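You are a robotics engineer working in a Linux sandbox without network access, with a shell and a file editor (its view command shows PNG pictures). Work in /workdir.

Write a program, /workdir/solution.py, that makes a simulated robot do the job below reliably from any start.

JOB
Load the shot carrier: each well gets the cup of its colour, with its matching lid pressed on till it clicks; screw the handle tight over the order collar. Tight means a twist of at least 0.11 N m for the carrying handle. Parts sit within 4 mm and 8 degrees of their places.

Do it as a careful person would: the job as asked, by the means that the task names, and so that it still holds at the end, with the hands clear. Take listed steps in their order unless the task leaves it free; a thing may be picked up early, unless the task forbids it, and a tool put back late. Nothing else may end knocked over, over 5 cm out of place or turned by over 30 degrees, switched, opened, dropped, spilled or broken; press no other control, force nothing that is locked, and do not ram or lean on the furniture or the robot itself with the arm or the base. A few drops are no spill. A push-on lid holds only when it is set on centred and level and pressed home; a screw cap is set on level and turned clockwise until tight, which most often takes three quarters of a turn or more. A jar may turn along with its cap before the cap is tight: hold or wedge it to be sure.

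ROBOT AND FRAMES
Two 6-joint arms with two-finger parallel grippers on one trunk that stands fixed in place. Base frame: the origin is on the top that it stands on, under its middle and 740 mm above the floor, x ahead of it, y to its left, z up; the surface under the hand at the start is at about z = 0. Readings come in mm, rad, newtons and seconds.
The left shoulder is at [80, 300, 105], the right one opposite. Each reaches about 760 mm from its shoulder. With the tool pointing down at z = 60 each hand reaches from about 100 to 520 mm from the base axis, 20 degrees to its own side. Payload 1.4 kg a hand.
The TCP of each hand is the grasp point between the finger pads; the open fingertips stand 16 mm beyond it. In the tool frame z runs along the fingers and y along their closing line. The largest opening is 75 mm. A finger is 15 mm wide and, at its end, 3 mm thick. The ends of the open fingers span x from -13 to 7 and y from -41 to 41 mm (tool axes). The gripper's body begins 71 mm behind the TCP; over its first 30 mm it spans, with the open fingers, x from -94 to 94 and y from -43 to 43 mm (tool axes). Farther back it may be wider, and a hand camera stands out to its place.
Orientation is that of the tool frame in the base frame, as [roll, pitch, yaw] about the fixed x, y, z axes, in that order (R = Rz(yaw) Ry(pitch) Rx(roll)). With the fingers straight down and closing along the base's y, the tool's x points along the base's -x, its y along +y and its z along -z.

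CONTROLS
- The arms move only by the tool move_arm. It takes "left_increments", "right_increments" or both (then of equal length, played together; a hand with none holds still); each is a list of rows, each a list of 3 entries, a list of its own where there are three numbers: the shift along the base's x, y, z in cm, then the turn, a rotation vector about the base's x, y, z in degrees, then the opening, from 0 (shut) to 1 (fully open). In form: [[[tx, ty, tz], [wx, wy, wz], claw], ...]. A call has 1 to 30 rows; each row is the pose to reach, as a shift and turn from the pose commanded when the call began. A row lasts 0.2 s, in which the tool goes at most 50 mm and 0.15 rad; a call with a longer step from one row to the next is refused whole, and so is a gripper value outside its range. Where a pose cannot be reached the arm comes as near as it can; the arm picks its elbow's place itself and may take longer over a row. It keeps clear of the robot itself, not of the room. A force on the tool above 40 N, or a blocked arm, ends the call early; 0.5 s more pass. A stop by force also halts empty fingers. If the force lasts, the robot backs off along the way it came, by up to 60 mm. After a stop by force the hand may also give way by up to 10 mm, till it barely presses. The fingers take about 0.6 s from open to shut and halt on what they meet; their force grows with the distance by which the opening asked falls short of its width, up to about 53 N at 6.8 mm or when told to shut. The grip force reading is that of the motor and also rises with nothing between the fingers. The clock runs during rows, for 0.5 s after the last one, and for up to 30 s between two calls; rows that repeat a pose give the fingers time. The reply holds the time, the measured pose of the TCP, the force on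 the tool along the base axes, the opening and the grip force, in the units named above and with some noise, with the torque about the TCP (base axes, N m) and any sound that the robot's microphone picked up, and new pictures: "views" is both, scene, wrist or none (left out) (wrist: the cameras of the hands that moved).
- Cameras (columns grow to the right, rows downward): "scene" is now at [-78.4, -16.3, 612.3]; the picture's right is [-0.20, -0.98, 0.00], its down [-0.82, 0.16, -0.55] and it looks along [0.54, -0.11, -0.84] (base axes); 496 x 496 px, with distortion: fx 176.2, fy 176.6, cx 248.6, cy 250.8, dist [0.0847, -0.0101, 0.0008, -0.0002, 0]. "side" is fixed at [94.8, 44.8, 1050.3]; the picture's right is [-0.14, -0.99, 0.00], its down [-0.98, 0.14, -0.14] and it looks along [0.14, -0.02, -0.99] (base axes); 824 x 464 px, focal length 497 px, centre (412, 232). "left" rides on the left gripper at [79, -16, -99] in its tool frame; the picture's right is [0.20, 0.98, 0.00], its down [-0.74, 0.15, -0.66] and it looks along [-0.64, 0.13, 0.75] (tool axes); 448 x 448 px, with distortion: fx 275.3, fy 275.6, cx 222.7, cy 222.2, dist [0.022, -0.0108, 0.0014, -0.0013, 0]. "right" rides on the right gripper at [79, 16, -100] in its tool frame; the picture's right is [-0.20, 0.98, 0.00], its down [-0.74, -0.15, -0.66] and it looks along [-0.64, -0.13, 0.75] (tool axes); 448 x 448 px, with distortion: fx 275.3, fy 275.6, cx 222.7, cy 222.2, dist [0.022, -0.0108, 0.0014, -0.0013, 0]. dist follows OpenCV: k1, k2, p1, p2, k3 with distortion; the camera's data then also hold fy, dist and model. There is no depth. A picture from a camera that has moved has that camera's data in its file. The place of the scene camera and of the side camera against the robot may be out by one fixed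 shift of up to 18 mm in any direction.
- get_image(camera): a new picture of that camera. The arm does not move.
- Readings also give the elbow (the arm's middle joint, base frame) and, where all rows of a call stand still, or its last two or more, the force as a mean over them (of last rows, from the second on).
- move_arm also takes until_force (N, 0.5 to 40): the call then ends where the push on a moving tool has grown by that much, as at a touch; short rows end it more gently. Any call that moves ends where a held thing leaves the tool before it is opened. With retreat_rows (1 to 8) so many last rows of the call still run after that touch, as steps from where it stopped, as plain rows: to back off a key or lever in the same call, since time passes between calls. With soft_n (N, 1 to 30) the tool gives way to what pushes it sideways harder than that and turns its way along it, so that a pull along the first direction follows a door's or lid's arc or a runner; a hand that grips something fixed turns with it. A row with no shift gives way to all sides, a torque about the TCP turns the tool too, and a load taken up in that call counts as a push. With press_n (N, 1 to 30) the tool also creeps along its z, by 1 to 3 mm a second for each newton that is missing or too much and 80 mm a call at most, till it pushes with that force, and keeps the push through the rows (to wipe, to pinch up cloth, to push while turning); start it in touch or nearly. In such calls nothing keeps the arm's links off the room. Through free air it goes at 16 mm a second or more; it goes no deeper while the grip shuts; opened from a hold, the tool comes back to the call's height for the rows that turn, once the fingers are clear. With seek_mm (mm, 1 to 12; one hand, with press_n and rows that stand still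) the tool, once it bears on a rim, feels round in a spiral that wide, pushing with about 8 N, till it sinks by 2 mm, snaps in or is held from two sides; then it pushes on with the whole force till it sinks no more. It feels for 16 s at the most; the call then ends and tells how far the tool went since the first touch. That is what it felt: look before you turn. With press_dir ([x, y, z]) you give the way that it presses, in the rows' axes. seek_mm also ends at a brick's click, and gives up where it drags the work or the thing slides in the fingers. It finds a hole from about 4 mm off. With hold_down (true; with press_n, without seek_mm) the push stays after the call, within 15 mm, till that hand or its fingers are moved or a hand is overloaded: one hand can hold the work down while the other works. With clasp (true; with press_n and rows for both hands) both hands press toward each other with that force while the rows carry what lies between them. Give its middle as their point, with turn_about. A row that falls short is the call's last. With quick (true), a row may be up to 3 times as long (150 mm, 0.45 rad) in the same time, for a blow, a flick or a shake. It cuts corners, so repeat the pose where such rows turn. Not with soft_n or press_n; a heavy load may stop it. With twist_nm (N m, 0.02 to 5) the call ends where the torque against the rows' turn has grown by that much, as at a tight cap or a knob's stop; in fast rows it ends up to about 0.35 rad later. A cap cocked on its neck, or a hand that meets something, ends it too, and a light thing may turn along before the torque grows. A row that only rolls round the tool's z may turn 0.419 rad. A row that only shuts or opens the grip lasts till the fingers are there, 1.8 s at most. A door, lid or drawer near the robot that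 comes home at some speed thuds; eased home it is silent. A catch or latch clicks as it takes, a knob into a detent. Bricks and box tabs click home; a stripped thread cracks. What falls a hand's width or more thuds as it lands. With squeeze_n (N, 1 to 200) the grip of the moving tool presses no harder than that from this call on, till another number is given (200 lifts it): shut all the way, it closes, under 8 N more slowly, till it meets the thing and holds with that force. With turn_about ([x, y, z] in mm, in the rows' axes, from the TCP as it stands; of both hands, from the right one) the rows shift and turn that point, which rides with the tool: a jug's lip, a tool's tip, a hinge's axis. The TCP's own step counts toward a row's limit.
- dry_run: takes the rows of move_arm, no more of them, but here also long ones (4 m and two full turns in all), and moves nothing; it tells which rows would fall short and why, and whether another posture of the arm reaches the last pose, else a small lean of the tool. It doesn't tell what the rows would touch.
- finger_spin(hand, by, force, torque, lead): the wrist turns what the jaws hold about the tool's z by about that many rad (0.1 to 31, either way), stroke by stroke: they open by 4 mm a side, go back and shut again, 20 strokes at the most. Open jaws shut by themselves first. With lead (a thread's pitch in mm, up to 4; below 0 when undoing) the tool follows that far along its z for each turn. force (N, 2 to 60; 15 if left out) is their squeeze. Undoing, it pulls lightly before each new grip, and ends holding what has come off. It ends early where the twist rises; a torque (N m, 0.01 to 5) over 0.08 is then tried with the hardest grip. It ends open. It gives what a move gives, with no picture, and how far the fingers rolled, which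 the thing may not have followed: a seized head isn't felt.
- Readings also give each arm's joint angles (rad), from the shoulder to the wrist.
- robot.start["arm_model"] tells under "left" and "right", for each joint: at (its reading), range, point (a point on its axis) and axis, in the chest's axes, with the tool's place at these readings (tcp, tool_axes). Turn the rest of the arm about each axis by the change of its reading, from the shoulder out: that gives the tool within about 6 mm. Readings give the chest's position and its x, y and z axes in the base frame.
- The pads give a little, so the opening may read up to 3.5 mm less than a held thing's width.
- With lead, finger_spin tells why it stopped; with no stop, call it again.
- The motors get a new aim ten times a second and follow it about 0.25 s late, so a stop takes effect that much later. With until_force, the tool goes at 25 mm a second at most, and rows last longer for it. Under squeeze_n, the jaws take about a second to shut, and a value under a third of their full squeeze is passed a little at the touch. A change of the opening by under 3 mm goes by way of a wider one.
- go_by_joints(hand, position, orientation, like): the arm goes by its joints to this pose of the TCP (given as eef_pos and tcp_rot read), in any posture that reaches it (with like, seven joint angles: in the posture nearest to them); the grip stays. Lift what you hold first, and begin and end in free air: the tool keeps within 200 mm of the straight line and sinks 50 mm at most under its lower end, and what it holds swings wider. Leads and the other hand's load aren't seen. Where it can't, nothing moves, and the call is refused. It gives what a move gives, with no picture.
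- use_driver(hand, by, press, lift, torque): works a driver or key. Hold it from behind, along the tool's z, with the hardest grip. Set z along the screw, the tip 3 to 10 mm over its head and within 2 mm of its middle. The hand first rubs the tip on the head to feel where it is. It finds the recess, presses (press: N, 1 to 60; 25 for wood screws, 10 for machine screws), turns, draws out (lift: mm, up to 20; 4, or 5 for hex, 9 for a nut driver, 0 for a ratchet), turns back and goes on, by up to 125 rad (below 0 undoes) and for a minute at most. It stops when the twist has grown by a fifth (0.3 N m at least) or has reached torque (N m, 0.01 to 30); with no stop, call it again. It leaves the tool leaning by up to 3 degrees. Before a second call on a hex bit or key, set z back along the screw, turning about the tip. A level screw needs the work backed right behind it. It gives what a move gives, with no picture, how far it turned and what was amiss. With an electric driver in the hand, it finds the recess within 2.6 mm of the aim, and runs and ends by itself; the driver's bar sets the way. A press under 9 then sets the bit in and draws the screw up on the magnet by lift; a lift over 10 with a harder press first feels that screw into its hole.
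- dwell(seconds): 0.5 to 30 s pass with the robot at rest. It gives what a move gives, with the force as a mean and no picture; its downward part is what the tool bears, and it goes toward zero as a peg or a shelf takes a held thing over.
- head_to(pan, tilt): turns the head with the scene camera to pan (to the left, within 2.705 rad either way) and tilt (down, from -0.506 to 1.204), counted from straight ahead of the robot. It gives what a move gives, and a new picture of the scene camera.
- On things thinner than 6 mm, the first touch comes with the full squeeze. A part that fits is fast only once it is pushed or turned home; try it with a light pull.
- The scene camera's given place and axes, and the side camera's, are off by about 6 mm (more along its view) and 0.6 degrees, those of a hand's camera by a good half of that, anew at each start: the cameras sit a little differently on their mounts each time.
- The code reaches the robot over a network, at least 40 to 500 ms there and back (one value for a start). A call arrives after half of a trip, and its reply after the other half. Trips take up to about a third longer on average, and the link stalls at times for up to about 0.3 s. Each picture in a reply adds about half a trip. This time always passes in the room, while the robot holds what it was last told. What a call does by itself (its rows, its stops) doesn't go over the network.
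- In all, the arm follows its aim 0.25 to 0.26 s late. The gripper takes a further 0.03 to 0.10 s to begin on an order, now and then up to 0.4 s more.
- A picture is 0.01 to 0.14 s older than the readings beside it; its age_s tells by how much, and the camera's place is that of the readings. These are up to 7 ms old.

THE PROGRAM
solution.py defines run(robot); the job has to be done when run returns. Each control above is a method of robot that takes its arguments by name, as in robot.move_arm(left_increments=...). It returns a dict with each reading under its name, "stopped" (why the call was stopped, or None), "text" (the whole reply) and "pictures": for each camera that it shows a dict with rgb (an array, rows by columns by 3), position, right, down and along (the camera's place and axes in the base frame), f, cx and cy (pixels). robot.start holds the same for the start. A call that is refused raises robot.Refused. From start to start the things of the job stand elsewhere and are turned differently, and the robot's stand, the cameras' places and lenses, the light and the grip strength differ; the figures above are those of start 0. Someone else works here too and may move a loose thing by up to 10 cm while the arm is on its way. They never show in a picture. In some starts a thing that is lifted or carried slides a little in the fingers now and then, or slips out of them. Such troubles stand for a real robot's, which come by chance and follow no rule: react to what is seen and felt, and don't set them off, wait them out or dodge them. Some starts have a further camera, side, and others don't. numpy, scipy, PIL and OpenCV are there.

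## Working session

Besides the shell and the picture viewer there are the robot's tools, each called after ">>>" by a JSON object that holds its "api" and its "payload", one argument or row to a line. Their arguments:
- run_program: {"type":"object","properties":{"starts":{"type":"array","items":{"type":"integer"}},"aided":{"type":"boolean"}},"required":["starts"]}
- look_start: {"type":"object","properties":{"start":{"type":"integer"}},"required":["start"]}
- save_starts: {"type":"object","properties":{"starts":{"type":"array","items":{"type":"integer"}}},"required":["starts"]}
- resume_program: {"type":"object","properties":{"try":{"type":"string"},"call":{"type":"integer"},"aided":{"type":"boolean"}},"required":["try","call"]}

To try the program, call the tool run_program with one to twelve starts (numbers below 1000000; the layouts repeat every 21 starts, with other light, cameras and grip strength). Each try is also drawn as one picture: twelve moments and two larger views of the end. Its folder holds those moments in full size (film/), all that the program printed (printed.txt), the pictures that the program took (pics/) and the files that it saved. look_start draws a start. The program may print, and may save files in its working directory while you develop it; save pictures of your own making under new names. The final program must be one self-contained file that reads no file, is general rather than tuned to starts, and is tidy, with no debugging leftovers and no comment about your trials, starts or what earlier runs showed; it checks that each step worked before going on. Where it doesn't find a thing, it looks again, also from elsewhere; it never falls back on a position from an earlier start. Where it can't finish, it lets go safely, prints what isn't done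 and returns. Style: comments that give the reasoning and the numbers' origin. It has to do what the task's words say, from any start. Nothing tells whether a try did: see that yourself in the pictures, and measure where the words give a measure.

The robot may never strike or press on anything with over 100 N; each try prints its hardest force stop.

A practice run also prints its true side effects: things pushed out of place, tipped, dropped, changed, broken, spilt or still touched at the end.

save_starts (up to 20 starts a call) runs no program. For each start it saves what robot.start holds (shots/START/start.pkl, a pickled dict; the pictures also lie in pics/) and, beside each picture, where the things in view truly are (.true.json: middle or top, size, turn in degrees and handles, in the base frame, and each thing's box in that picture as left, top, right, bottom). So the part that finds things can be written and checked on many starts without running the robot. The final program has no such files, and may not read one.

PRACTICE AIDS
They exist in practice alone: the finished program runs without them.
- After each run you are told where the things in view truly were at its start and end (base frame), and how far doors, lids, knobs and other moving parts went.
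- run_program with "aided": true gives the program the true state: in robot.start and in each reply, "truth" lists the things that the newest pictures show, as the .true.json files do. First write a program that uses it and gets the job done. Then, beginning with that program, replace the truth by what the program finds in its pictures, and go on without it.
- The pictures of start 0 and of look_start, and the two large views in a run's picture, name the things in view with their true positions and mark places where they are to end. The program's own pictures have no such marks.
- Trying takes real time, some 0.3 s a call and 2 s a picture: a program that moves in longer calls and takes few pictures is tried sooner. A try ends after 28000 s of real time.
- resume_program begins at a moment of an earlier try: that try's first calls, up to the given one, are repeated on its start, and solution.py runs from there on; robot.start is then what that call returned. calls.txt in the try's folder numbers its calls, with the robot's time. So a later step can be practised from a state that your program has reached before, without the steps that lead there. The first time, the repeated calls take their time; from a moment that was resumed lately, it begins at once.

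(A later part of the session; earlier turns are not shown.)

```bash
sed -n 1060,1440p /workdir/solution.py
```

```text
        return views

    def sweep(self, arm):
        """Pictures of the table all round an arm."""
        foot = arm_base(arm.hand) * [1, 1, 0]
        views = []
        for bearing in SIDE[arm.hand] * DEG * np.array([-65, -35, -5, 25]):
            pose = self.go_to_first(arm, [Pose(foot + radius * heading(bearing) + 180 * UP, tool_axes(bearing, tilt * DEG))
                                          for radius, tilt in ((215, 10), (215, 17), (160, 20))])
            if pose:
                views.append(self.hand_view(arm))
        return views

    def is_open_table(self, places, thing):
        """Which of these places a thing could stand at."""
        x, y, _ = self.leaflet.inverse()(places).T
        free = (x < LEAFLET_TO_WALL) & ((x < 0) | (np.abs(y) > LEAFLET_HALF))
        reach = np.min([norm((places - a.base)[:, :2]) for a in self.arms.values()], axis=0)
        free &= (reach > 90) & (reach < 880)
        free &= (places[:, 0] > -20) & (norm(places - self.carrier.p) > 70 + thing.radius)
        for *middle, radius, _ in self.fixtures():
            free &= norm(places[:, :2] - middle) > radius + 10
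        for t in self.things.values():
            if t is not thing:
                free &= norm((places - t.place)[:, :2]) > 0.7 * (t.radius + thing.radius)
        return free

    def hide_known(self, views, but=None):
        """Mask the carrier and the known things, so that they are not taken for the one that is sought."""
        for view in views:
            hide_solids(view, self.loaded_solids(but), self.carrier)
            for thing in self.loose_things():
                if thing is not but:
                    hide_solids(view, thing.solids, Pose(thing.place))
        return views

    def identify(self, views, wanted):
        """Enter the wanted things that the views show, the surest first; return the scores of all."""
        def search(thing):
            return find_part(views, thing, lambda places: self.is_open_table(places, thing))

        self.hide_known(views)
        found, scores = {t: search(t) for t in wanted}, {}
        while found:
            thing = max(found, key=lambda t: found[t][1])
            thing.place, scores[thing] = found.pop(thing)
            if scores[thing] > SEEN:
                self.things[thing.name] = thing
                self.hide_known(views)
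                found.update({t: search(t) for t in found if t.colour == thing.colour})
        return scores

    def close_views(self, place, height):
        """Views of a place and 10 cm round it from three sides, by the nearer arm as far as it can.

        A view in which the robot stands before or behind a thing of this height does not count.
        """
        def is_new(eye):
            return all(unit(eye - place) @ unit(view.pose.p - place) < np.cos(15 * DEG) for view in views)

        def count():
            return sum(sample(view.hidden, view.project(place + disc(20, height))[None]).mean() < 0.3 for view in views)

        views = []
        for arm in sorted(self.arms.values(), key=lambda a: norm(a.base - place)):
            if count() < 2:
                self.park(self.other(arm))
                for turn in (45, 0, -45, 90, -90):
                    poses = (pose for pose in self.view_poses(arm, place, turn, 0, 180) if is_new(pose(arm.mount.p)))
                    if count() < 3 and self.go_to_first(arm, poses):
                        views.append(self.hand_view(arm))
        return views

    def wide_views(self):
        views = []
        for arm in self.arms.values():
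            self.park(self.other(arm))
            views += self.sweep(arm)
            self.park(arm)
        return views + [self.scene_view()]

    def seek(self, thing):
        """Look for a thing round its last place, then all over the table; only a close look counts."""
        def allowed(places):
            return self.is_open_table(places, thing) & np.all([norm(places - p) > 30 for p in refuted], axis=0)

        wide, refuted = [], []
        for _ in range(4):
            close = self.hide_known(self.close_views(thing.place, thing.height), thing)
            place, score = find_part(close, thing, lambda p: self.is_open_table(p, thing) & (norm(p - thing.place) < 140))
            if score > SEEN and any_shows(close, thing, place):
                thing.place, self.things[thing.name] = place, thing
                return
            refuted.append(thing.place)
            wide = (wide or self.hide_known(self.wide_views(), thing)) + close
            place, score = find_part(wide, thing, allowed)
            if score < SEEN / 2:
                break
            thing.place = place
        thing.place = refuted[0]
        raise Failed(f"the {thing.name} is nowhere to be seen")

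    def strays(self, view, target):
        """The loose things that a view shows near the target, away from where they were."""
        def is_stray(thing):
            def allowed(places):
                moved = norm(places - thing.place)
                return (moved > 25) & (moved < 120) & (norm(places - target.place) < 130) & self.is_open_table(places, thing)
            place, score = find_part([view], thing, allowed)
            return score > 0.7 and any_shows([view], thing, place)

        self.hide_known([view])
        return [t for t in self.loose_things() if t is not target and is_stray(t)]

    def look_round(self):
        for arm in self.arms.values():
            self.rise(arm)
        scene = self.scene_view()
        self.leaflet, _ = find_leaflet([scene])
        self.carrier, self.wells, _ = find_carrier(scene)
        for arm in self.arms.values():
            self.park(arm)
        self.carrier, self.wells, _ = find_carrier(self.scene_view())
        views = []
        for arm in self.arms.values():
            for _ in range(3):
                own = self.calibrate(arm)
                self.park(arm)
                scene = self.scene_view()
                carrier = find_carrier(scene, self.wells)[0]
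                if own and norm(carrier.p - self.carrier.p) < 12:
                    break
                self.carrier = carrier  # the landmark was moved meanwhile
            else:
                raise Failed(f"the {arm.hand} camera does not see the carrier well")
            views += own
        views.append(scene)
        wanted = [Thing(kind, colour, np.zeros(3)) for kind in ("cup", "lid") for colour in COLOURS]
        wanted += [Thing(kind, None, np.zeros(3)) for kind in ("collar", "handle", "stand")]
        for thing, score in self.identify(views, wanted).items():
            if score < SURE and self.belongs(thing):
                self.seek(thing)


# ---------------------------------------------------------------------------- picking and placing

# How each kind is held: the height on its axis that comes to (x, z) of the tool frame, and the squeeze.
# A cup hangs by its rim with the fingertips still above the well's ring; the collar is taken by its upper half.
Hold = namedtuple("Hold", "height x z squeeze")
HOLDS = {"cup": Hold(51, -6, -8, 18), "lid": Hold(6, -0.5, 10, 30), "collar": Hold(14, -1, 8, 25),
         "handle": Hold(96, -3, 2, 50)}
Stance = namedtuple("Stance", "cost yaw opening")
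Plan = namedtuple("Plan", "cost arm tilt take put")
OVER_CUPS = CUP_HEIGHT + 10  # fingertips at this height pass over all that stands on the table but the handle
OVER_LOAD = DECK + LID_SEAT + LID_HEIGHT + 10  # and a part's foot at this one, over all on the carrier
SKIM = 12.0  # a held thing aimed this high clears the table although the arm may sag by a centimetre


def hold_pose(thing, foot, yaw, tilt):
    """The tool's pose that holds a thing standing at foot, with the fingertips at least 1.5 mm above that."""
    hold, axes = HOLDS[thing.kind], tool_axes(yaw, tilt)
    pose = Pose(foot + hold.height * UP - axes @ [hold.x, 0, hold.z], axes)
    return pose.raised(max(0, foot[2] + 1.5 - tip_height(pose)))


def tip_height(pose):
    return pose(FINGER[:3])[:, 2].min()


def hover_height(thing, pose):
    """How far above a holding pose the hand stops to look."""
    return max(OVER_CUPS, thing.place[2] + thing.height + 10) - tip_height(pose)


def least_share(thing):
    """How much of its outline a thing shows at least; the handle's chrome shaft mirrors the table behind it."""
    return 0.3 if thing.kind == "handle" else 0.45


def longest_run(stances):
    """The most stances that follow each other without a gap in yaw."""
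    gaps = np.nonzero(np.diff([s.yaw for s in stances]) > 11 * DEG)[0] + 1
    return max((stances[a:b] for a, b in zip([0, *gaps], [*gaps, len(stances)])), key=len)


class Hands(Survey):
    """Takes things and sets them down."""

    target = None  # the thing that a hand last went for

    def stances(self, arm, thing, foot, tilt, openings, lift, widest=120, least_margin=0.03):
        """Each way to hold a thing at foot, and `lift` above it, turned up to `widest` degrees from the arm."""
        gap = self.obstacles(arm, [thing], later=True)
        found = []
        for turn in range(-widest, widest + 1, 10):
            yaw = self.bearing(arm, foot) + turn * DEG
            pose = hold_pose(thing, foot, yaw, tilt)
            joints = arm.joints_for(pose)
            margin = min(joint_margin(joints), joint_margin(arm.joints_for(pose.raised(lift))))
            if margin < least_margin:
                continue
            clear_when_shut = gap(arm_balls(arm, joints, 2 * thing.radius + 5))
            for opening in openings:
                clear = min(gap(arm_balls(arm, joints, opening)), clear_when_shut)
                if clear > 1:
                    cost = (turn / 45) ** 2 + 60 / min(clear, 20) + 0.3 / min(margin, 0.15)
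                    found.append(Stance(cost + 0.3 * (openings[0] - opening), yaw, opening))
        return found

    def choose(self, thing, goal, screwing=False):
        """The best arm and stances to take a thing and to set its foot down at goal, or None."""
        openings = [min(WIDE, 2 * thing.radius + spare) for spare in (24, 11)]
        plans = []
        for arm, tilt in itertools.product(self.arms.values(), np.arange(0, 56, 5) * DEG):
            hover = hover_height(thing, hold_pose(thing, thing.place, 0, tilt))
            take = min(self.stances(arm, thing, thing.place, tilt, openings, hover), default=None)
            if take is None:
                continue
            take = take._replace(cost=take.cost + 20 * len(self.crowding(thing)))
            if screwing:  # from the anticlockwise end of as long a stroke as there is room for
                run = longest_run(self.stances(arm, thing, goal, tilt, openings[:1], OVER_LOAD - goal[2], 60, 0.07))
                put = run[-1]._replace(cost=100 / len(run)) if len(run) > 3 else None
            else:
                lift = OVER_LOAD - goal[2] if goal[2] else hover
                put = min(self.stances(arm, thing, goal, tilt, [2 * thing.radius + 5], lift), default=None)
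            if put:  # at about 15 degrees the camera sees the held thing and its place best
                plans.append(Plan(take.cost + put.cost + (tilt / DEG - 15) ** 2 / 80, arm, tilt, take, put))
        return min(plans, key=lambda plan: plan.cost, default=None)

    def locate(self, view, thing, span):
        """Update a thing's place from a view, which must show it within about `span` of where it was."""
        def fit_from(start):
            return fit_outline(view, thing.solids, guess, (span, span, 3), 0, start=start)

        guess = Pose(thing.place)
        places = thing.place * [1, 1, 0] + grid(*[np.arange(-span, span + 1, 3)] * 2, [0])
        fit = best_fit(map(fit_from, (guess, Pose(best_place([view], part_probes(thing), places, (3, 3, 0))[0]))))
        # A cup's rim has two edges, and a fit may lock onto the wrong one: try nearer, farther, higher and lower.
        sight = unit(fit.pose(thing.height * UP) - view.pose.p)
        fit = best_fit([fit] + [fit_from(fit.pose.shifted(far * sight + up * UP)) for far, up in grid([-5, 5], [-1.5, 1.5])])
        if fit.share < least_share(thing) or fit.count < 25:
            raise Failed(f"the {thing.name} is not where it was")
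        thing.place = fit.pose.p

    def grasp(self, thing, plan, wary=True):
        """Go down round a thing in three stages, looking after each, and shut the fingers on it."""
        def goal():
            return hold_pose(thing, thing.place, plan.take.yaw, plan.tilt)

        arm, self.target = plan.arm, thing
        self.park(self.other(arm))
        self.travel(arm, goal().raised(hover_height(thing, goal())))
        view = self.hand_view(arm)
        self.locate(view, thing, 15)
        for stray in self.strays(view, thing) if wary else ():
            self.seek(stray)
            raise Failed(f"the {stray.name} was in the way")
        arm.opening = plan.take.opening
        for height in (thing.place[2] + thing.height + 4 - tip_height(goal()), 0):
            arm.settle(goal().raised(height))
            self.locate(arm.look(), thing, 3)
        if norm(goal().p - arm.pose.p) > 1.5:
            arm.settle(goal())
        self.shut(arm, thing, plan.take.yaw)

    def shut(self, arm, thing, yaw):
        arm.grasp = arm.grip = arm.pose.inverse() * Pose(thing.place, rot_z(yaw))
        arm.grasp.p[1] = 0  # the fingers draw it to their middle
        arm.set_opening(0, squeeze_n=HOLDS[thing.kind].squeeze)
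        arm.held, thing.seat = thing, None
        if not arm.is_holding():
            raise Failed(f"the fingers shut to {arm.width:.0f} mm on the {thing.name}")

    def crowding(self, thing):
        """The taller neighbours that a thing could catch on as it is lifted."""
        return [t for t in self.loose_things()
                if t.height > thing.height and norm((t.place - thing.place)[:2]) < t.berth + thing.radius + 5]

    def pick(self, thing, plan, wary=True):
        arm = plan.arm
        away = unit(sum(((thing.place - t.place) * [1, 1, 0] for t in self.crowding(thing)), np.zeros(3)))
        self.grasp(thing, plan, wary)
        arm.glide(arm.aim().shifted((hover_height(thing, arm.pose) - 3) * UP + 12 * away), step=8)
        self.measure_grip(arm, arm.look())

    def measure_grip(self, arm, view):
        """See how the held thing sits between the fingers, and mask it in the view."""
        def fit_from(start, slide_sd, swing_sd):
            return fit_outline(held, thing.solids, Pose(), (2, 0.5, slide_sd), np.array([1, swing_sd, 1]) * DEG,
                               pivot=pivot.p, start=start)

        thing, held = arm.held, view.unmasked()
        if not arm.is_holding():
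            raise Failed(f"the {thing.name} slipped out of the fingers")
        for other in self.things.values():
            if other.kind == "cup" and thing.kind == "lid" and other.colour == thing.colour:  # their edges look alike
                hide_solids(held, [Solid("plain", other.radius, 0, other.height)], Pose(other.place))
            elif other.seat is not None and (other.place - arm.pose.p)[:2] @ unit((view.pose.p - arm.pose.p)[:2]) > 25:
                hide_solids(held, other.solids, Pose(other.place))
        held.pose, pivot = arm.grasp.inverse() * arm.mount, Pose(HOLDS[thing.kind].height * UP)
        fit = fit_from(arm.grasp.inverse() * arm.grip, 2, 0.3 if thing.kind == "lid" else 3)
        # It may also have slid down, or swung between the pads.
        slid = best_fit(fit_from(pivot * Pose(-down * UP, rot_y(swing * DEG)) * pivot.inverse(), 12, 5)
                        for down, swing in grid([0, 6, 12, 19], [-8, 0, 8])) if fit.share < 0.72 else fit
        grip = arm.grasp * fit.pose
        if slid.merit > max(fit.merit + 0.1, least_share(thing) + 0.25) and slid.count > 1.15 * fit.count:
            fit, grip = slid, arm.grasp * slid.pose
            arm.grasp = grip
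        if fit.share > least_share(thing) + 0.05:
            arm.grip = grip
            if fit.pose.p[2] < -13:
                raise Failed(f"the {thing.name} has slid to the fingertips")
        hide_solids(view, thing.solids, arm.pose * arm.grip)

    def lower(self, arm, goal, height):
        """Shake the held thing down toward `height` above goal; returns how high it stays."""
        arm.glide(goal.raised(height), step=1.5, shake=0.7, calm=5)
        return arm.pose.p[2] - goal.p[2]

    def let_go(self, arm):
        """Open just enough to clear the thing, and rise until the fingertips are above it."""
        thing = arm.held
        thing.place = arm.pose(arm.grip.p)
        arm.set_opening(2 * thing.radius + 6)
        arm.held = None
        arm.glide(arm.aim().raised(thing.place[2] + thing.height + 12 - tip_height(arm.pose)), step=3, shake=0.5)

    def free_spots(self, thing):
        """Places with room for the fingers, nearest first; between the arms and the things there is surely table."""
        known = [arm_base(hand) for hand in SIDE] + [self.carrier.p] + [t.place for t in self.things.values()]
        table = cv2.convexHull(np.float32(known)[:, :2].copy())
        spots = np.array([s for s in grid(np.arange(150, 600, 30), np.arange(-420, 421, 30), [0])
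                          if cv2.pointPolygonTest(table, tuple(s[:2]), False) > 0])
        room = [norm((spots - t.place)[:, :2]) - t.radius for t in self.things.values() if t is not thing]
        room += [norm(spots - self.carrier.p) - 79, -self.leaflet.inverse()(spots)[:, 0]]
        spots = spots[np.min(room, axis=0) > thing.radius + 25]
        return spots[np.argsort(norm(spots - thing.place))]

    def set_down(self, arm, spot, yaw):
        goal = Pose(spot, rot_z(yaw)) * arm.grip.inverse()
        self.travel(arm, goal.raised(25))
        self.ground(arm, goal)

    def ground(self, arm, goal):
        """Lower the held thing until the table holds it up, at about goal, and let go."""
        thing = arm.held
        arm.settle(goal.raised(SKIM))
        for depth in (4, 9, 14):
            if self.lower(arm, goal, -depth) > 2.5 - depth:
                break
        self.let_go(arm)
        thing.place[2] = 0

    def rearrange(self, moved, wanted, limit):
        """Set a thing down elsewhere, so that the plan which `wanted` makes costs less than limit; False if no place will do."""
        home, choices = moved.place, []
        spots = self.free_spots(moved)
        for spot in spots[::len(spots) // 14 + 1]:
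            first = self.choose(moved, spot)
            moved.place = spot
            second = first and first.take.cost < 20 and wanted()
            moved.place = home
            if second and second.cost < limit:
                choices.append((first.cost / 2 + second.cost + norm(spot - home) / 200, first, spot))
        if choices:
            _, plan, spot = min(choices, key=lambda choice: choice[0])
            self.pick(moved, plan)
            self.set_down(plan.arm, spot, plan.put.yaw)
            self.rise(plan.arm)
        return bool(choices)

    def free_hand(self, arm):
        """After a mishap: put back on the table what the hand still holds, and lift it clear."""
        thing = arm.held
        if thing:  # a move ends where the thing leaves the fingers
            thing.place = arm.pose(arm.grip.p) * [1, 1, 0]
        if arm.is_holding() and thing.turned:
            self.let_go(arm)
        elif arm.is_holding():
            tilt = yaw_and_tilt(arm.grip.R.T)[1]
            choices = [(stance.cost + norm(spot - thing.place) / 50, stance.yaw, tuple(spot))
```

```bash
sed -n 1440,1805p /workdir/solution.py
```

```text
            choices = [(stance.cost + norm(spot - thing.place) / 50, stance.yaw, tuple(spot))
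                       for spot in self.free_spots(thing)[:40]
                       for stance in self.stances(arm, thing, spot, tilt, [2 * thing.radius + 6], 45, 60)]
            if not choices:
                raise Failed(f"there is no room to put the {thing.name} down")
            _, yaw, spot = min(choices)
            self.set_down(arm, spot, yaw)
        arm.held = None
        self.rise(arm)

    def withdraw(self, arm):
        try:
            self.free_hand(arm)
            self.park(arm)
        except (Failed, self.robot.Refused) as error:
            print(f"The {arm.hand} hand is not clear: {error}.")


# ---------------------------------------------------------------------------- things at the edge of reach

# The joint margin with the elbow 10 degrees from straight.  Nearer to it, friction reads as a large force.
STRETCHED = 0.01


class Reaching(Hands):
    """Brings nearer what is too far away to be taken from above."""

    def distance(self, thing):
        return min(norm((thing.place - arm.base)[:2]) for arm in self.arms.values())

    def pinch_pose(self, arm, thing):
        """The pose that gets the fingertips farthest round the top of a thing, and how far short of its middle they end."""
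        gap, yaw = self.obstacles(arm, [thing], later=True), self.bearing(arm, thing.place)
        spare = [0, 0, 3 - thing.place[2], 0]  # the camera's ball is a little larger than the camera
        for short, tilt in grid(np.arange(-5, 45, 2), np.arange(35, 75) * DEG):  # leaning till the camera nears the table
            axes = tool_axes(yaw, tilt)
            pose = Pose(thing.place + 0.85 * (thing.height - 3) * UP - short * heading(yaw) - axes @ FINGER[0], axes)
            joints = arm.joints_for(pose)
            if joint_margin(joints) > 2 * STRETCHED and gap(arm_balls(arm, joints, WIDE) + spare) > 0:
                return pose, short
        raise Failed(f"no arm reaches the {thing.name}")

    def stretch(self, arm, goal):
        arm.creep([arm.aim().toward(goal, share) for share in np.linspace(0.1, 1, 10)])
        arm.settle(goal)

    def pinch_and_draw(self, arm, thing, pose):
        """Pinch a thing with the arm stretched out, and carry it up to 13 cm back, just off the table."""
        yaw = yaw_and_tilt(pose.R)[0]
        self.stretch(arm, pose.shifted(8 * UP - 35 * heading(yaw)))
        self.locate(arm.look(), thing, 6)
        pose, short = self.pinch_pose(arm, thing)
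        if short > thing.radius / 2:
            return
        self.stretch(arm, pose)
        self.shut(arm, thing, yaw)
        gap, lifted = self.obstacles(arm), Pose([*pose.p[:2], arm.pose.p[2] + SKIM], pose.R)
        way = list(itertools.takewhile(lambda p: gap(arm_balls(arm, arm.reach(p), WIDE, (thing, arm.grip))) > 0,
                                       [lifted.shifted(-back * heading(yaw)) for back in range(2, 133, 10)]))
        if not way:
            raise Failed(f"there is no room to draw the {thing.name} nearer")
        arm.glide(way[0], step=2, shake=0.5)
        arm.creep(way)
        self.ground(arm, way[-1].raised(-SKIM))

    def sliding_way(self, arm, thing):
        """The poses that lead down beside a thing, those that slide it and lead up again, and where it then stands."""
        def behind(place):
            for hook in np.arange(20, -13, -1) * DEG:
                axes = tool_axes(self.bearing(arm, place) + side * hook, 78 * DEG) @ rot_z(side * 90 * DEG)
                pose = Pose(place + 26 * UP - axes @ [5 + thing.radius, 0, 6], axes)  # so low that a cup cannot tip
                if joint_margin(arm.joints_for(pose)) > STRETCHED:
                    return pose
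            return None

        def way_down(pose):
            """From a level hand in free air to just beside the thing."""
            yaw = self.bearing(arm, pose.p)
            beside = pose.shifted(rot_z(yaw) @ [-3, -18 * side, 0])
            above = beside.shifted(140 * UP - 90 * heading(yaw))
            level = Pose(above.p, tool_axes(yaw, 62 * DEG))
            return [a.toward(b, share) for a, b in ((level, above), (above, beside)) for share in np.linspace(0, 1, 14)]

        def has_room(place):
            """For the hand now, and for the fingers that will pinch the thing there."""
            pose = behind(place)
            return (pose and all(gap(arm_balls(arm, arm.reach(p), 0)) > 0 for p in way_down(pose) + [pose])
                    and all(norm(t.place - place) >= min(t.radius + thing.radius + 35, norm(t.place - thing.place))
                            for t in self.things.values()))

        side, gap, places = -SIDE[arm.hand], self.obstacles(arm, [thing]), [thing.place]
        while len(places) <= 22 and has_room(places[-1]):
            places.append(places[-1] + 4 * behind(places[-1]).R[:, 0])
        if len(places) < 6:
            raise Failed(f"no hand can get beside the {thing.name} to slide it nearer")
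        pushes = [behind(place) for place in places[:-1]]
        down = way_down(pushes[0])
        onward = [down[-1].toward(pushes[0], share) for share in (0.25, 0.5, 0.75)] + pushes
        return down, onward + way_down(pushes[-1])[::-1], places[-2]

    def slide_aside(self, arm, thing):
        """Slide a thing up to 8 cm toward the other arm and a little inward, with the edge of the shut fingers.

        Rolled onto its side, the hand has its camera out of the table's way and reaches 3 cm farther.
        """
        down, _, _ = self.sliding_way(arm, thing)
        self.travel(arm, down[0])
        arm.set_opening(0)
        arm.creep(down[:-1])
        try:
            arm.settle(down[-2])
            self.locate(arm.look(), thing, 6)
            down, onward, end = self.sliding_way(arm, thing)
        except Failed:
            arm.creep(down[-2::-1])
            raise
        self.stretch(arm, down[-1])
        arm.creep(onward)
        thing.place = end

    def can_fetch(self, arm, thing):
        try:
            return self.pinch_pose(arm, thing)[1] < thing.radius / 3 or bool(self.sliding_way(arm, thing))
        except Failed:
            return False

    def bring_nearer(self, thing):
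        arm = min(self.arms.values(), key=lambda a: (not self.can_fetch(a, thing), norm(thing.place - a.base)))
        self.target = thing
        self.park(self.other(arm))
        view = self.look_at(arm, thing.place)
        if view is None:
            raise Failed(f"no arm gets near the {thing.name}")
        self.locate(view, thing, 15)
        pose, _ = self.pinch_pose(arm, thing)
        closer = Pose(pose.p + 55 * UP - 70 * heading(self.bearing(arm, pose.p)), pose.R @ rot_y(10 * DEG))
        self.travel(arm, closer)
        arm.settle(closer)
        self.locate(arm.look(), thing, 6)
        pose, short = self.pinch_pose(arm, thing)
        if short < thing.radius / 3:  # farther off, a round thing would be squeezed out forward
            self.pinch_and_draw(arm, thing, pose)
        else:
            self.slide_aside(arm, thing)
        thing.place[2] = 0
        self.rise(arm)


# ---------------------------------------------------------------------------- the job

PITCH, THREAD = 1.25, 4.0  # M8; the handle first rests on the thread this far above the collar
# How far above its seat each kind meets its counterpart, and how well it has to be centred there.
ENTRY = {"collar": (STUD_TOP - DECK, 0.6), "cup": (WELL_TOP - DECK, 1.0), "lid": (CUP_HEIGHT - LID_SEAT, 0.7),
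         "handle": (STUD_TOP - DECK - COLLAR_HEIGHT - THREAD, 0.6)}


class Job(Reaching):
    def measure_carrier(self, view):
        """The carrier's pose in a view, if it shows well enough; the room's map follows it."""
        solids = self.loaded_solids()
        fit = fit_outline(view, solids, self.carrier, (4, 4, 2), np.array([0.4, 0.4, 3]) * DEG)
        if fit.share < 0.6:
            tops = {t.colour: t.seat[2] + t.solids[0].top for kind in ("cup", "lid")
                    for t in self.things.values() if t.kind == kind and t.seat is not None}
            rough = find_carrier(view, self.wells, self.carrier.p, tops)[0]
            moved = fit_outline(view, solids, rough, (10, 10, 2), np.array([0.4, 0.4, 8]) * DEG, (9, 6, 4, 2.5, 2))
            fit = moved if moved.share > fit.share + 0.1 else fit
        if fit.share < 0.45 or fit.count < 40:
            return None
        self.carrier = Pose(fit.pose.p * [1, 1, 0], turn_between(fit.pose.R[:, 2], UP) @ fit.pose.R)
        for thing in self.things.values():
            if thing.seat is not None:
                thing.place = self.carrier(thing.seat)
        return fit.pose

    def shows_seated(self, view, thing):
        """Whether a view shows the thing in its seat, to within the 4 mm that the job allows."""
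        seat, others = thing.seat, [s._replace(stuff="plain") for s in self.loaded_solids(thing)]
        carrier = self.measure_carrier(view) or self.carrier
        fit = fit_outline(view, moved_solids(thing.solids, seat) + others, carrier, 1, 0, (4, 2.5, 2))
        # One picture hardly tells the distance, so only the miss across the line of sight counts.
        miss = norm(np.cross(fit.pose.p - carrier.p, unit(carrier(seat + thing.height * UP) - view.pose.p)))
        return fit.share > 0.45 and miss < 4

    def line_up(self, arm, seat, yaw):
        """Bring the held thing upright to just above a seat; returns the tool's pose that seats it."""
        entry, tolerance = ENTRY[arm.held.kind]
        goal = Pose(self.carrier(seat), rot_z(yaw)) * arm.grip.inverse()
        for _ in range(6):
            far = norm((goal.p - arm.pose.p)[:2]) > 12
            if far:
                self.travel(arm, goal.raised(OVER_LOAD - seat[2] - 3))
            else:
                arm.settle(goal.raised(entry + 5))
            view = arm.look()
            self.measure_grip(arm, view)
            carrier = self.measure_carrier(view)
            if carrier is None:
                raise Failed("the carrier is not where it was")
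            goal = Pose(carrier(seat), rot_z(yaw)) * arm.grip.inverse()
            miss = goal(arm.grip.p) - arm.pose(arm.grip.p)
            if not far and norm(miss[:2]) < tolerance:
                break
        return goal

    def insert(self, arm, seat, yaw):
        """Lower the held thing into a seat.  Where it stays on a rim or sinks past the seat, it is lifted and aimed anew."""
        entry = ENTRY[arm.held.kind][0]
        beyond = 7 if arm.held.kind == "handle" else 3  # nothing but the thread would hold the handle up
        for nudge in (0, 0, 1.5, -1.5):  # along the line of sight, where the camera is least sure
            goal = self.line_up(arm, seat, yaw).shifted(nudge * heading(yaw))
            entered = entry < 12 or self.lower(arm, goal, entry - 9) < entry - 4
            if entered and -5.5 < self.lower(arm, goal, -beyond) < 4.5:
                return goal
            arm.glide(goal.raised(entry + 5), step=3, shake=0.7)
        raise Failed(f"the {arm.held.name} does not go into its seat")

    def press(self, arm, goal, clicks):
        """Push the held lid down harder and harder until it clicks, which takes about 12 N."""
        for force in np.arange(4, 27, 2.5):
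            skid = norm((arm.pose(arm.grip.p) - goal(arm.grip.p))[:2])
            if arm.clicks > clicks or skid > 5:
                break
            arm.glide(arm.bearing_down(goal, force), step=2, shake=0.7, calm=5)
        arm.glide(goal, step=6, calm=5)
        if arm.clicks == clicks:
            raise Failed(f"the {arm.held.name} did not click")

    def screw(self, arm, seat):
        """Turn the held handle clockwise about the stud, stroke by stroke, until it is tight.

        The loaded carrier turns along on the table from about 0.15 N m, too near the 0.11 that is asked for.
        So the hand presses it down with 6 N, under which it holds to 0.4 N m.
        """
        def pose(yaw, push=0):
            proud = max(0, THREAD - handle.turned / TURN * PITCH)
            return arm.bearing_down(Pose(self.carrier(seat) + proud * UP, rot_z(yaw)) * arm.grip.inverse(), push)

        def carrier_turn():
            view, before = arm.look(rows=3), self.carrier
            hide_solids(view, handle.solids, arm.pose * arm.grip)
            self.measure_carrier(view)
            return rotvec(before.R @ self.carrier.R.T)[2]

        handle, twists, dragged, resisted = arm.held, arm.held.twists, 0.0, False
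        yaw, tilt = yaw_and_tilt(arm.aim().R)
        run = longest_run(self.stances(arm, handle, self.carrier(seat), tilt, [50], 6, 70, 0.07))
        if len(run) < 3:
            raise Failed("there is no room to turn the handle")
        while handle.turned < 2 * THREAD / PITCH * TURN:
            carrier_turn()
            while yaw > run[0].yaw + 3 * DEG:
                ending = resisted or handle.turned > (THREAD / PITCH - 0.35) * TURN
                step = min(yaw - run[0].yaw, (7 if ending else 24) * DEG)
                push = 6 if ending else min(6, 2 + handle.turned)  # lightly while the thread catches
                arm.send([arm.reach(pose(y, push)) for y in np.linspace(yaw, yaw - step, int(step / (5 * DEG)) + 2)])
                yaw -= step
                handle.turned += step
                dragged = 0.6 * dragged + carrier_turn()  # fading, so that slow wobble does not add up
                twists.append(arm.reply[arm.hand + "_wrist_torque"][2])
                # Turning freely, the reading scatters by 0.06 N m about its median.
                if (twists[-1] - np.median(twists)) / 0.26 + dragged / (14 * DEG) > 1:
                    if ending:
                        arm.glide(pose(yaw_and_tilt(arm.pose.R)[0]), step=4)
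                        return
                    resisted, dragged = True, 0.0
            arm.glide(pose(yaw), step=4)
            arm.set_opening(50)
            arm.follow([arm.reach(pose(y)) for y in np.linspace(yaw, run[-1].yaw, 22)])
            yaw = run[-1].yaw
            arm.settle(pose(yaw))
            arm.set_opening(0)
            if not arm.is_holding():
                raise Failed("the handle did not stay on the stud")
        raise Failed("the handle does not get tight")

    def plan_for(self, thing, goal):
        """A plan to take a thing to goal, after bringing it nearer or clearing its neighbours away if need be."""
        def wanted():
            return self.choose(thing, goal, screwing=thing.kind == "handle")

        plan = wanted()
        for _ in range(3):
            if plan is None and self.distance(thing) > 610:
                self.bring_nearer(thing)
                plan = wanted()
        # A hand that leans much sees its place badly; a stance that costs 20 leaves the fingers some 4 mm of room.
        cramped = plan is None or plan.take.cost > 20
        if (cramped or plan.tilt > 32 * DEG) and not thing.turned:
            parts = sorted(filter(self.belongs, self.loose_things()), key=lambda t: norm(t.place - thing.place))
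            if any(self.rearrange(t, wanted, plan.cost - 3 if plan else np.inf) for t in parts[:4 if cramped else 1]):
                plan = wanted()
        if plan is None:
            raise Failed(f"no arm can take the {thing.name} to the carrier")
        return plan

    def mount(self, thing, seat, wary):
        """Take a thing to its seat, fasten it, let go and check that it is there."""
        rest = seat + THREAD * UP * (thing.kind == "handle")
        plan = self.plan_for(thing, self.carrier(rest))
        arm = plan.arm
        if thing.turned:  # already on the thread, so it must not be lifted
            self.grasp(thing, plan._replace(take=plan.put), wary=False)
        else:
            self.pick(thing, plan, wary)
            clicks = arm.clicks
            goal = self.insert(arm, rest, plan.put.yaw)
            if thing.kind == "lid":
                self.press(arm, goal, clicks)
        if thing.kind == "handle":
            self.screw(arm, seat)
        thing.seat, thing.fastened = seat, True
        self.let_go(arm)
        arm.opening = WIDE
        if not self.shows_seated(arm.look(rows=2), thing):
            raise Failed(f"the {thing.name} does not show in its seat")

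    def recover(self, thing, seat):
        """After a mishap: free the hands and find out whether the thing is in its seat or where else it is."""
        for arm in self.arms.values():
            self.free_hand(arm)
        if self.target is not thing and self.target in self.loose_things():
            self.seek(self.target)
        if norm((thing.place - self.carrier.p)[:2]) < 90:
            thing.seat = seat
            if any(self.shows_seated(view, thing) for view in self.close_views(self.carrier.p, STUD_TOP)):
                return
        thing.seat = None
        self.seek(thing)
        thing.turned, thing.fastened = 0.0, False

    def seats(self):
        """Each part's seat in the leaflet's order; of one kind the near ones go first, which clears the way to the far ones."""
        seats = {"collar": DECK * UP}
        for kind, height in (("cup", 0), ("lid", LID_SEAT)):
            parts = sorted((self.things[f"{colour} {kind}"] for colour in self.wells), key=self.distance)
            seats.update({t.name: self.wells[t.colour] + height * UP for t in parts})
        return {**seats, "handle": (DECK + COLLAR_HEIGHT) * UP}

    def load(self, thing, seat):
        for attempt in range(7):
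            try:
                if attempt:
                    self.recover(thing, seat)
                if thing.seat is None or (thing.kind in ("lid", "handle") and not thing.fastened):
                    self.mount(thing, seat, wary=attempt < 3)
                return
            except (Failed, self.robot.Refused) as error:
                trouble = error
        raise Failed(trouble)


def run(robot):
    job, loaded = Job(robot), []
    try:
        job.look_round()
        for name, seat in job.seats().items():
            job.load(job.things[name], seat)
            loaded.append(name)
        print("The carrier is loaded and its handle is tight.")
    except (Failed, robot.Refused) as error:
        parts = ["collar", *(f"{colour} {kind}" for kind in ("cup", "lid") for colour in job.wells or ["any"]), "handle"]
        print(f"Stopped: {error}.  Not loaded: {', '.join(name for name in parts if name not in loaded)}.")
    finally:
        for arm in job.arms.values():
            job.withdraw(arm)
```

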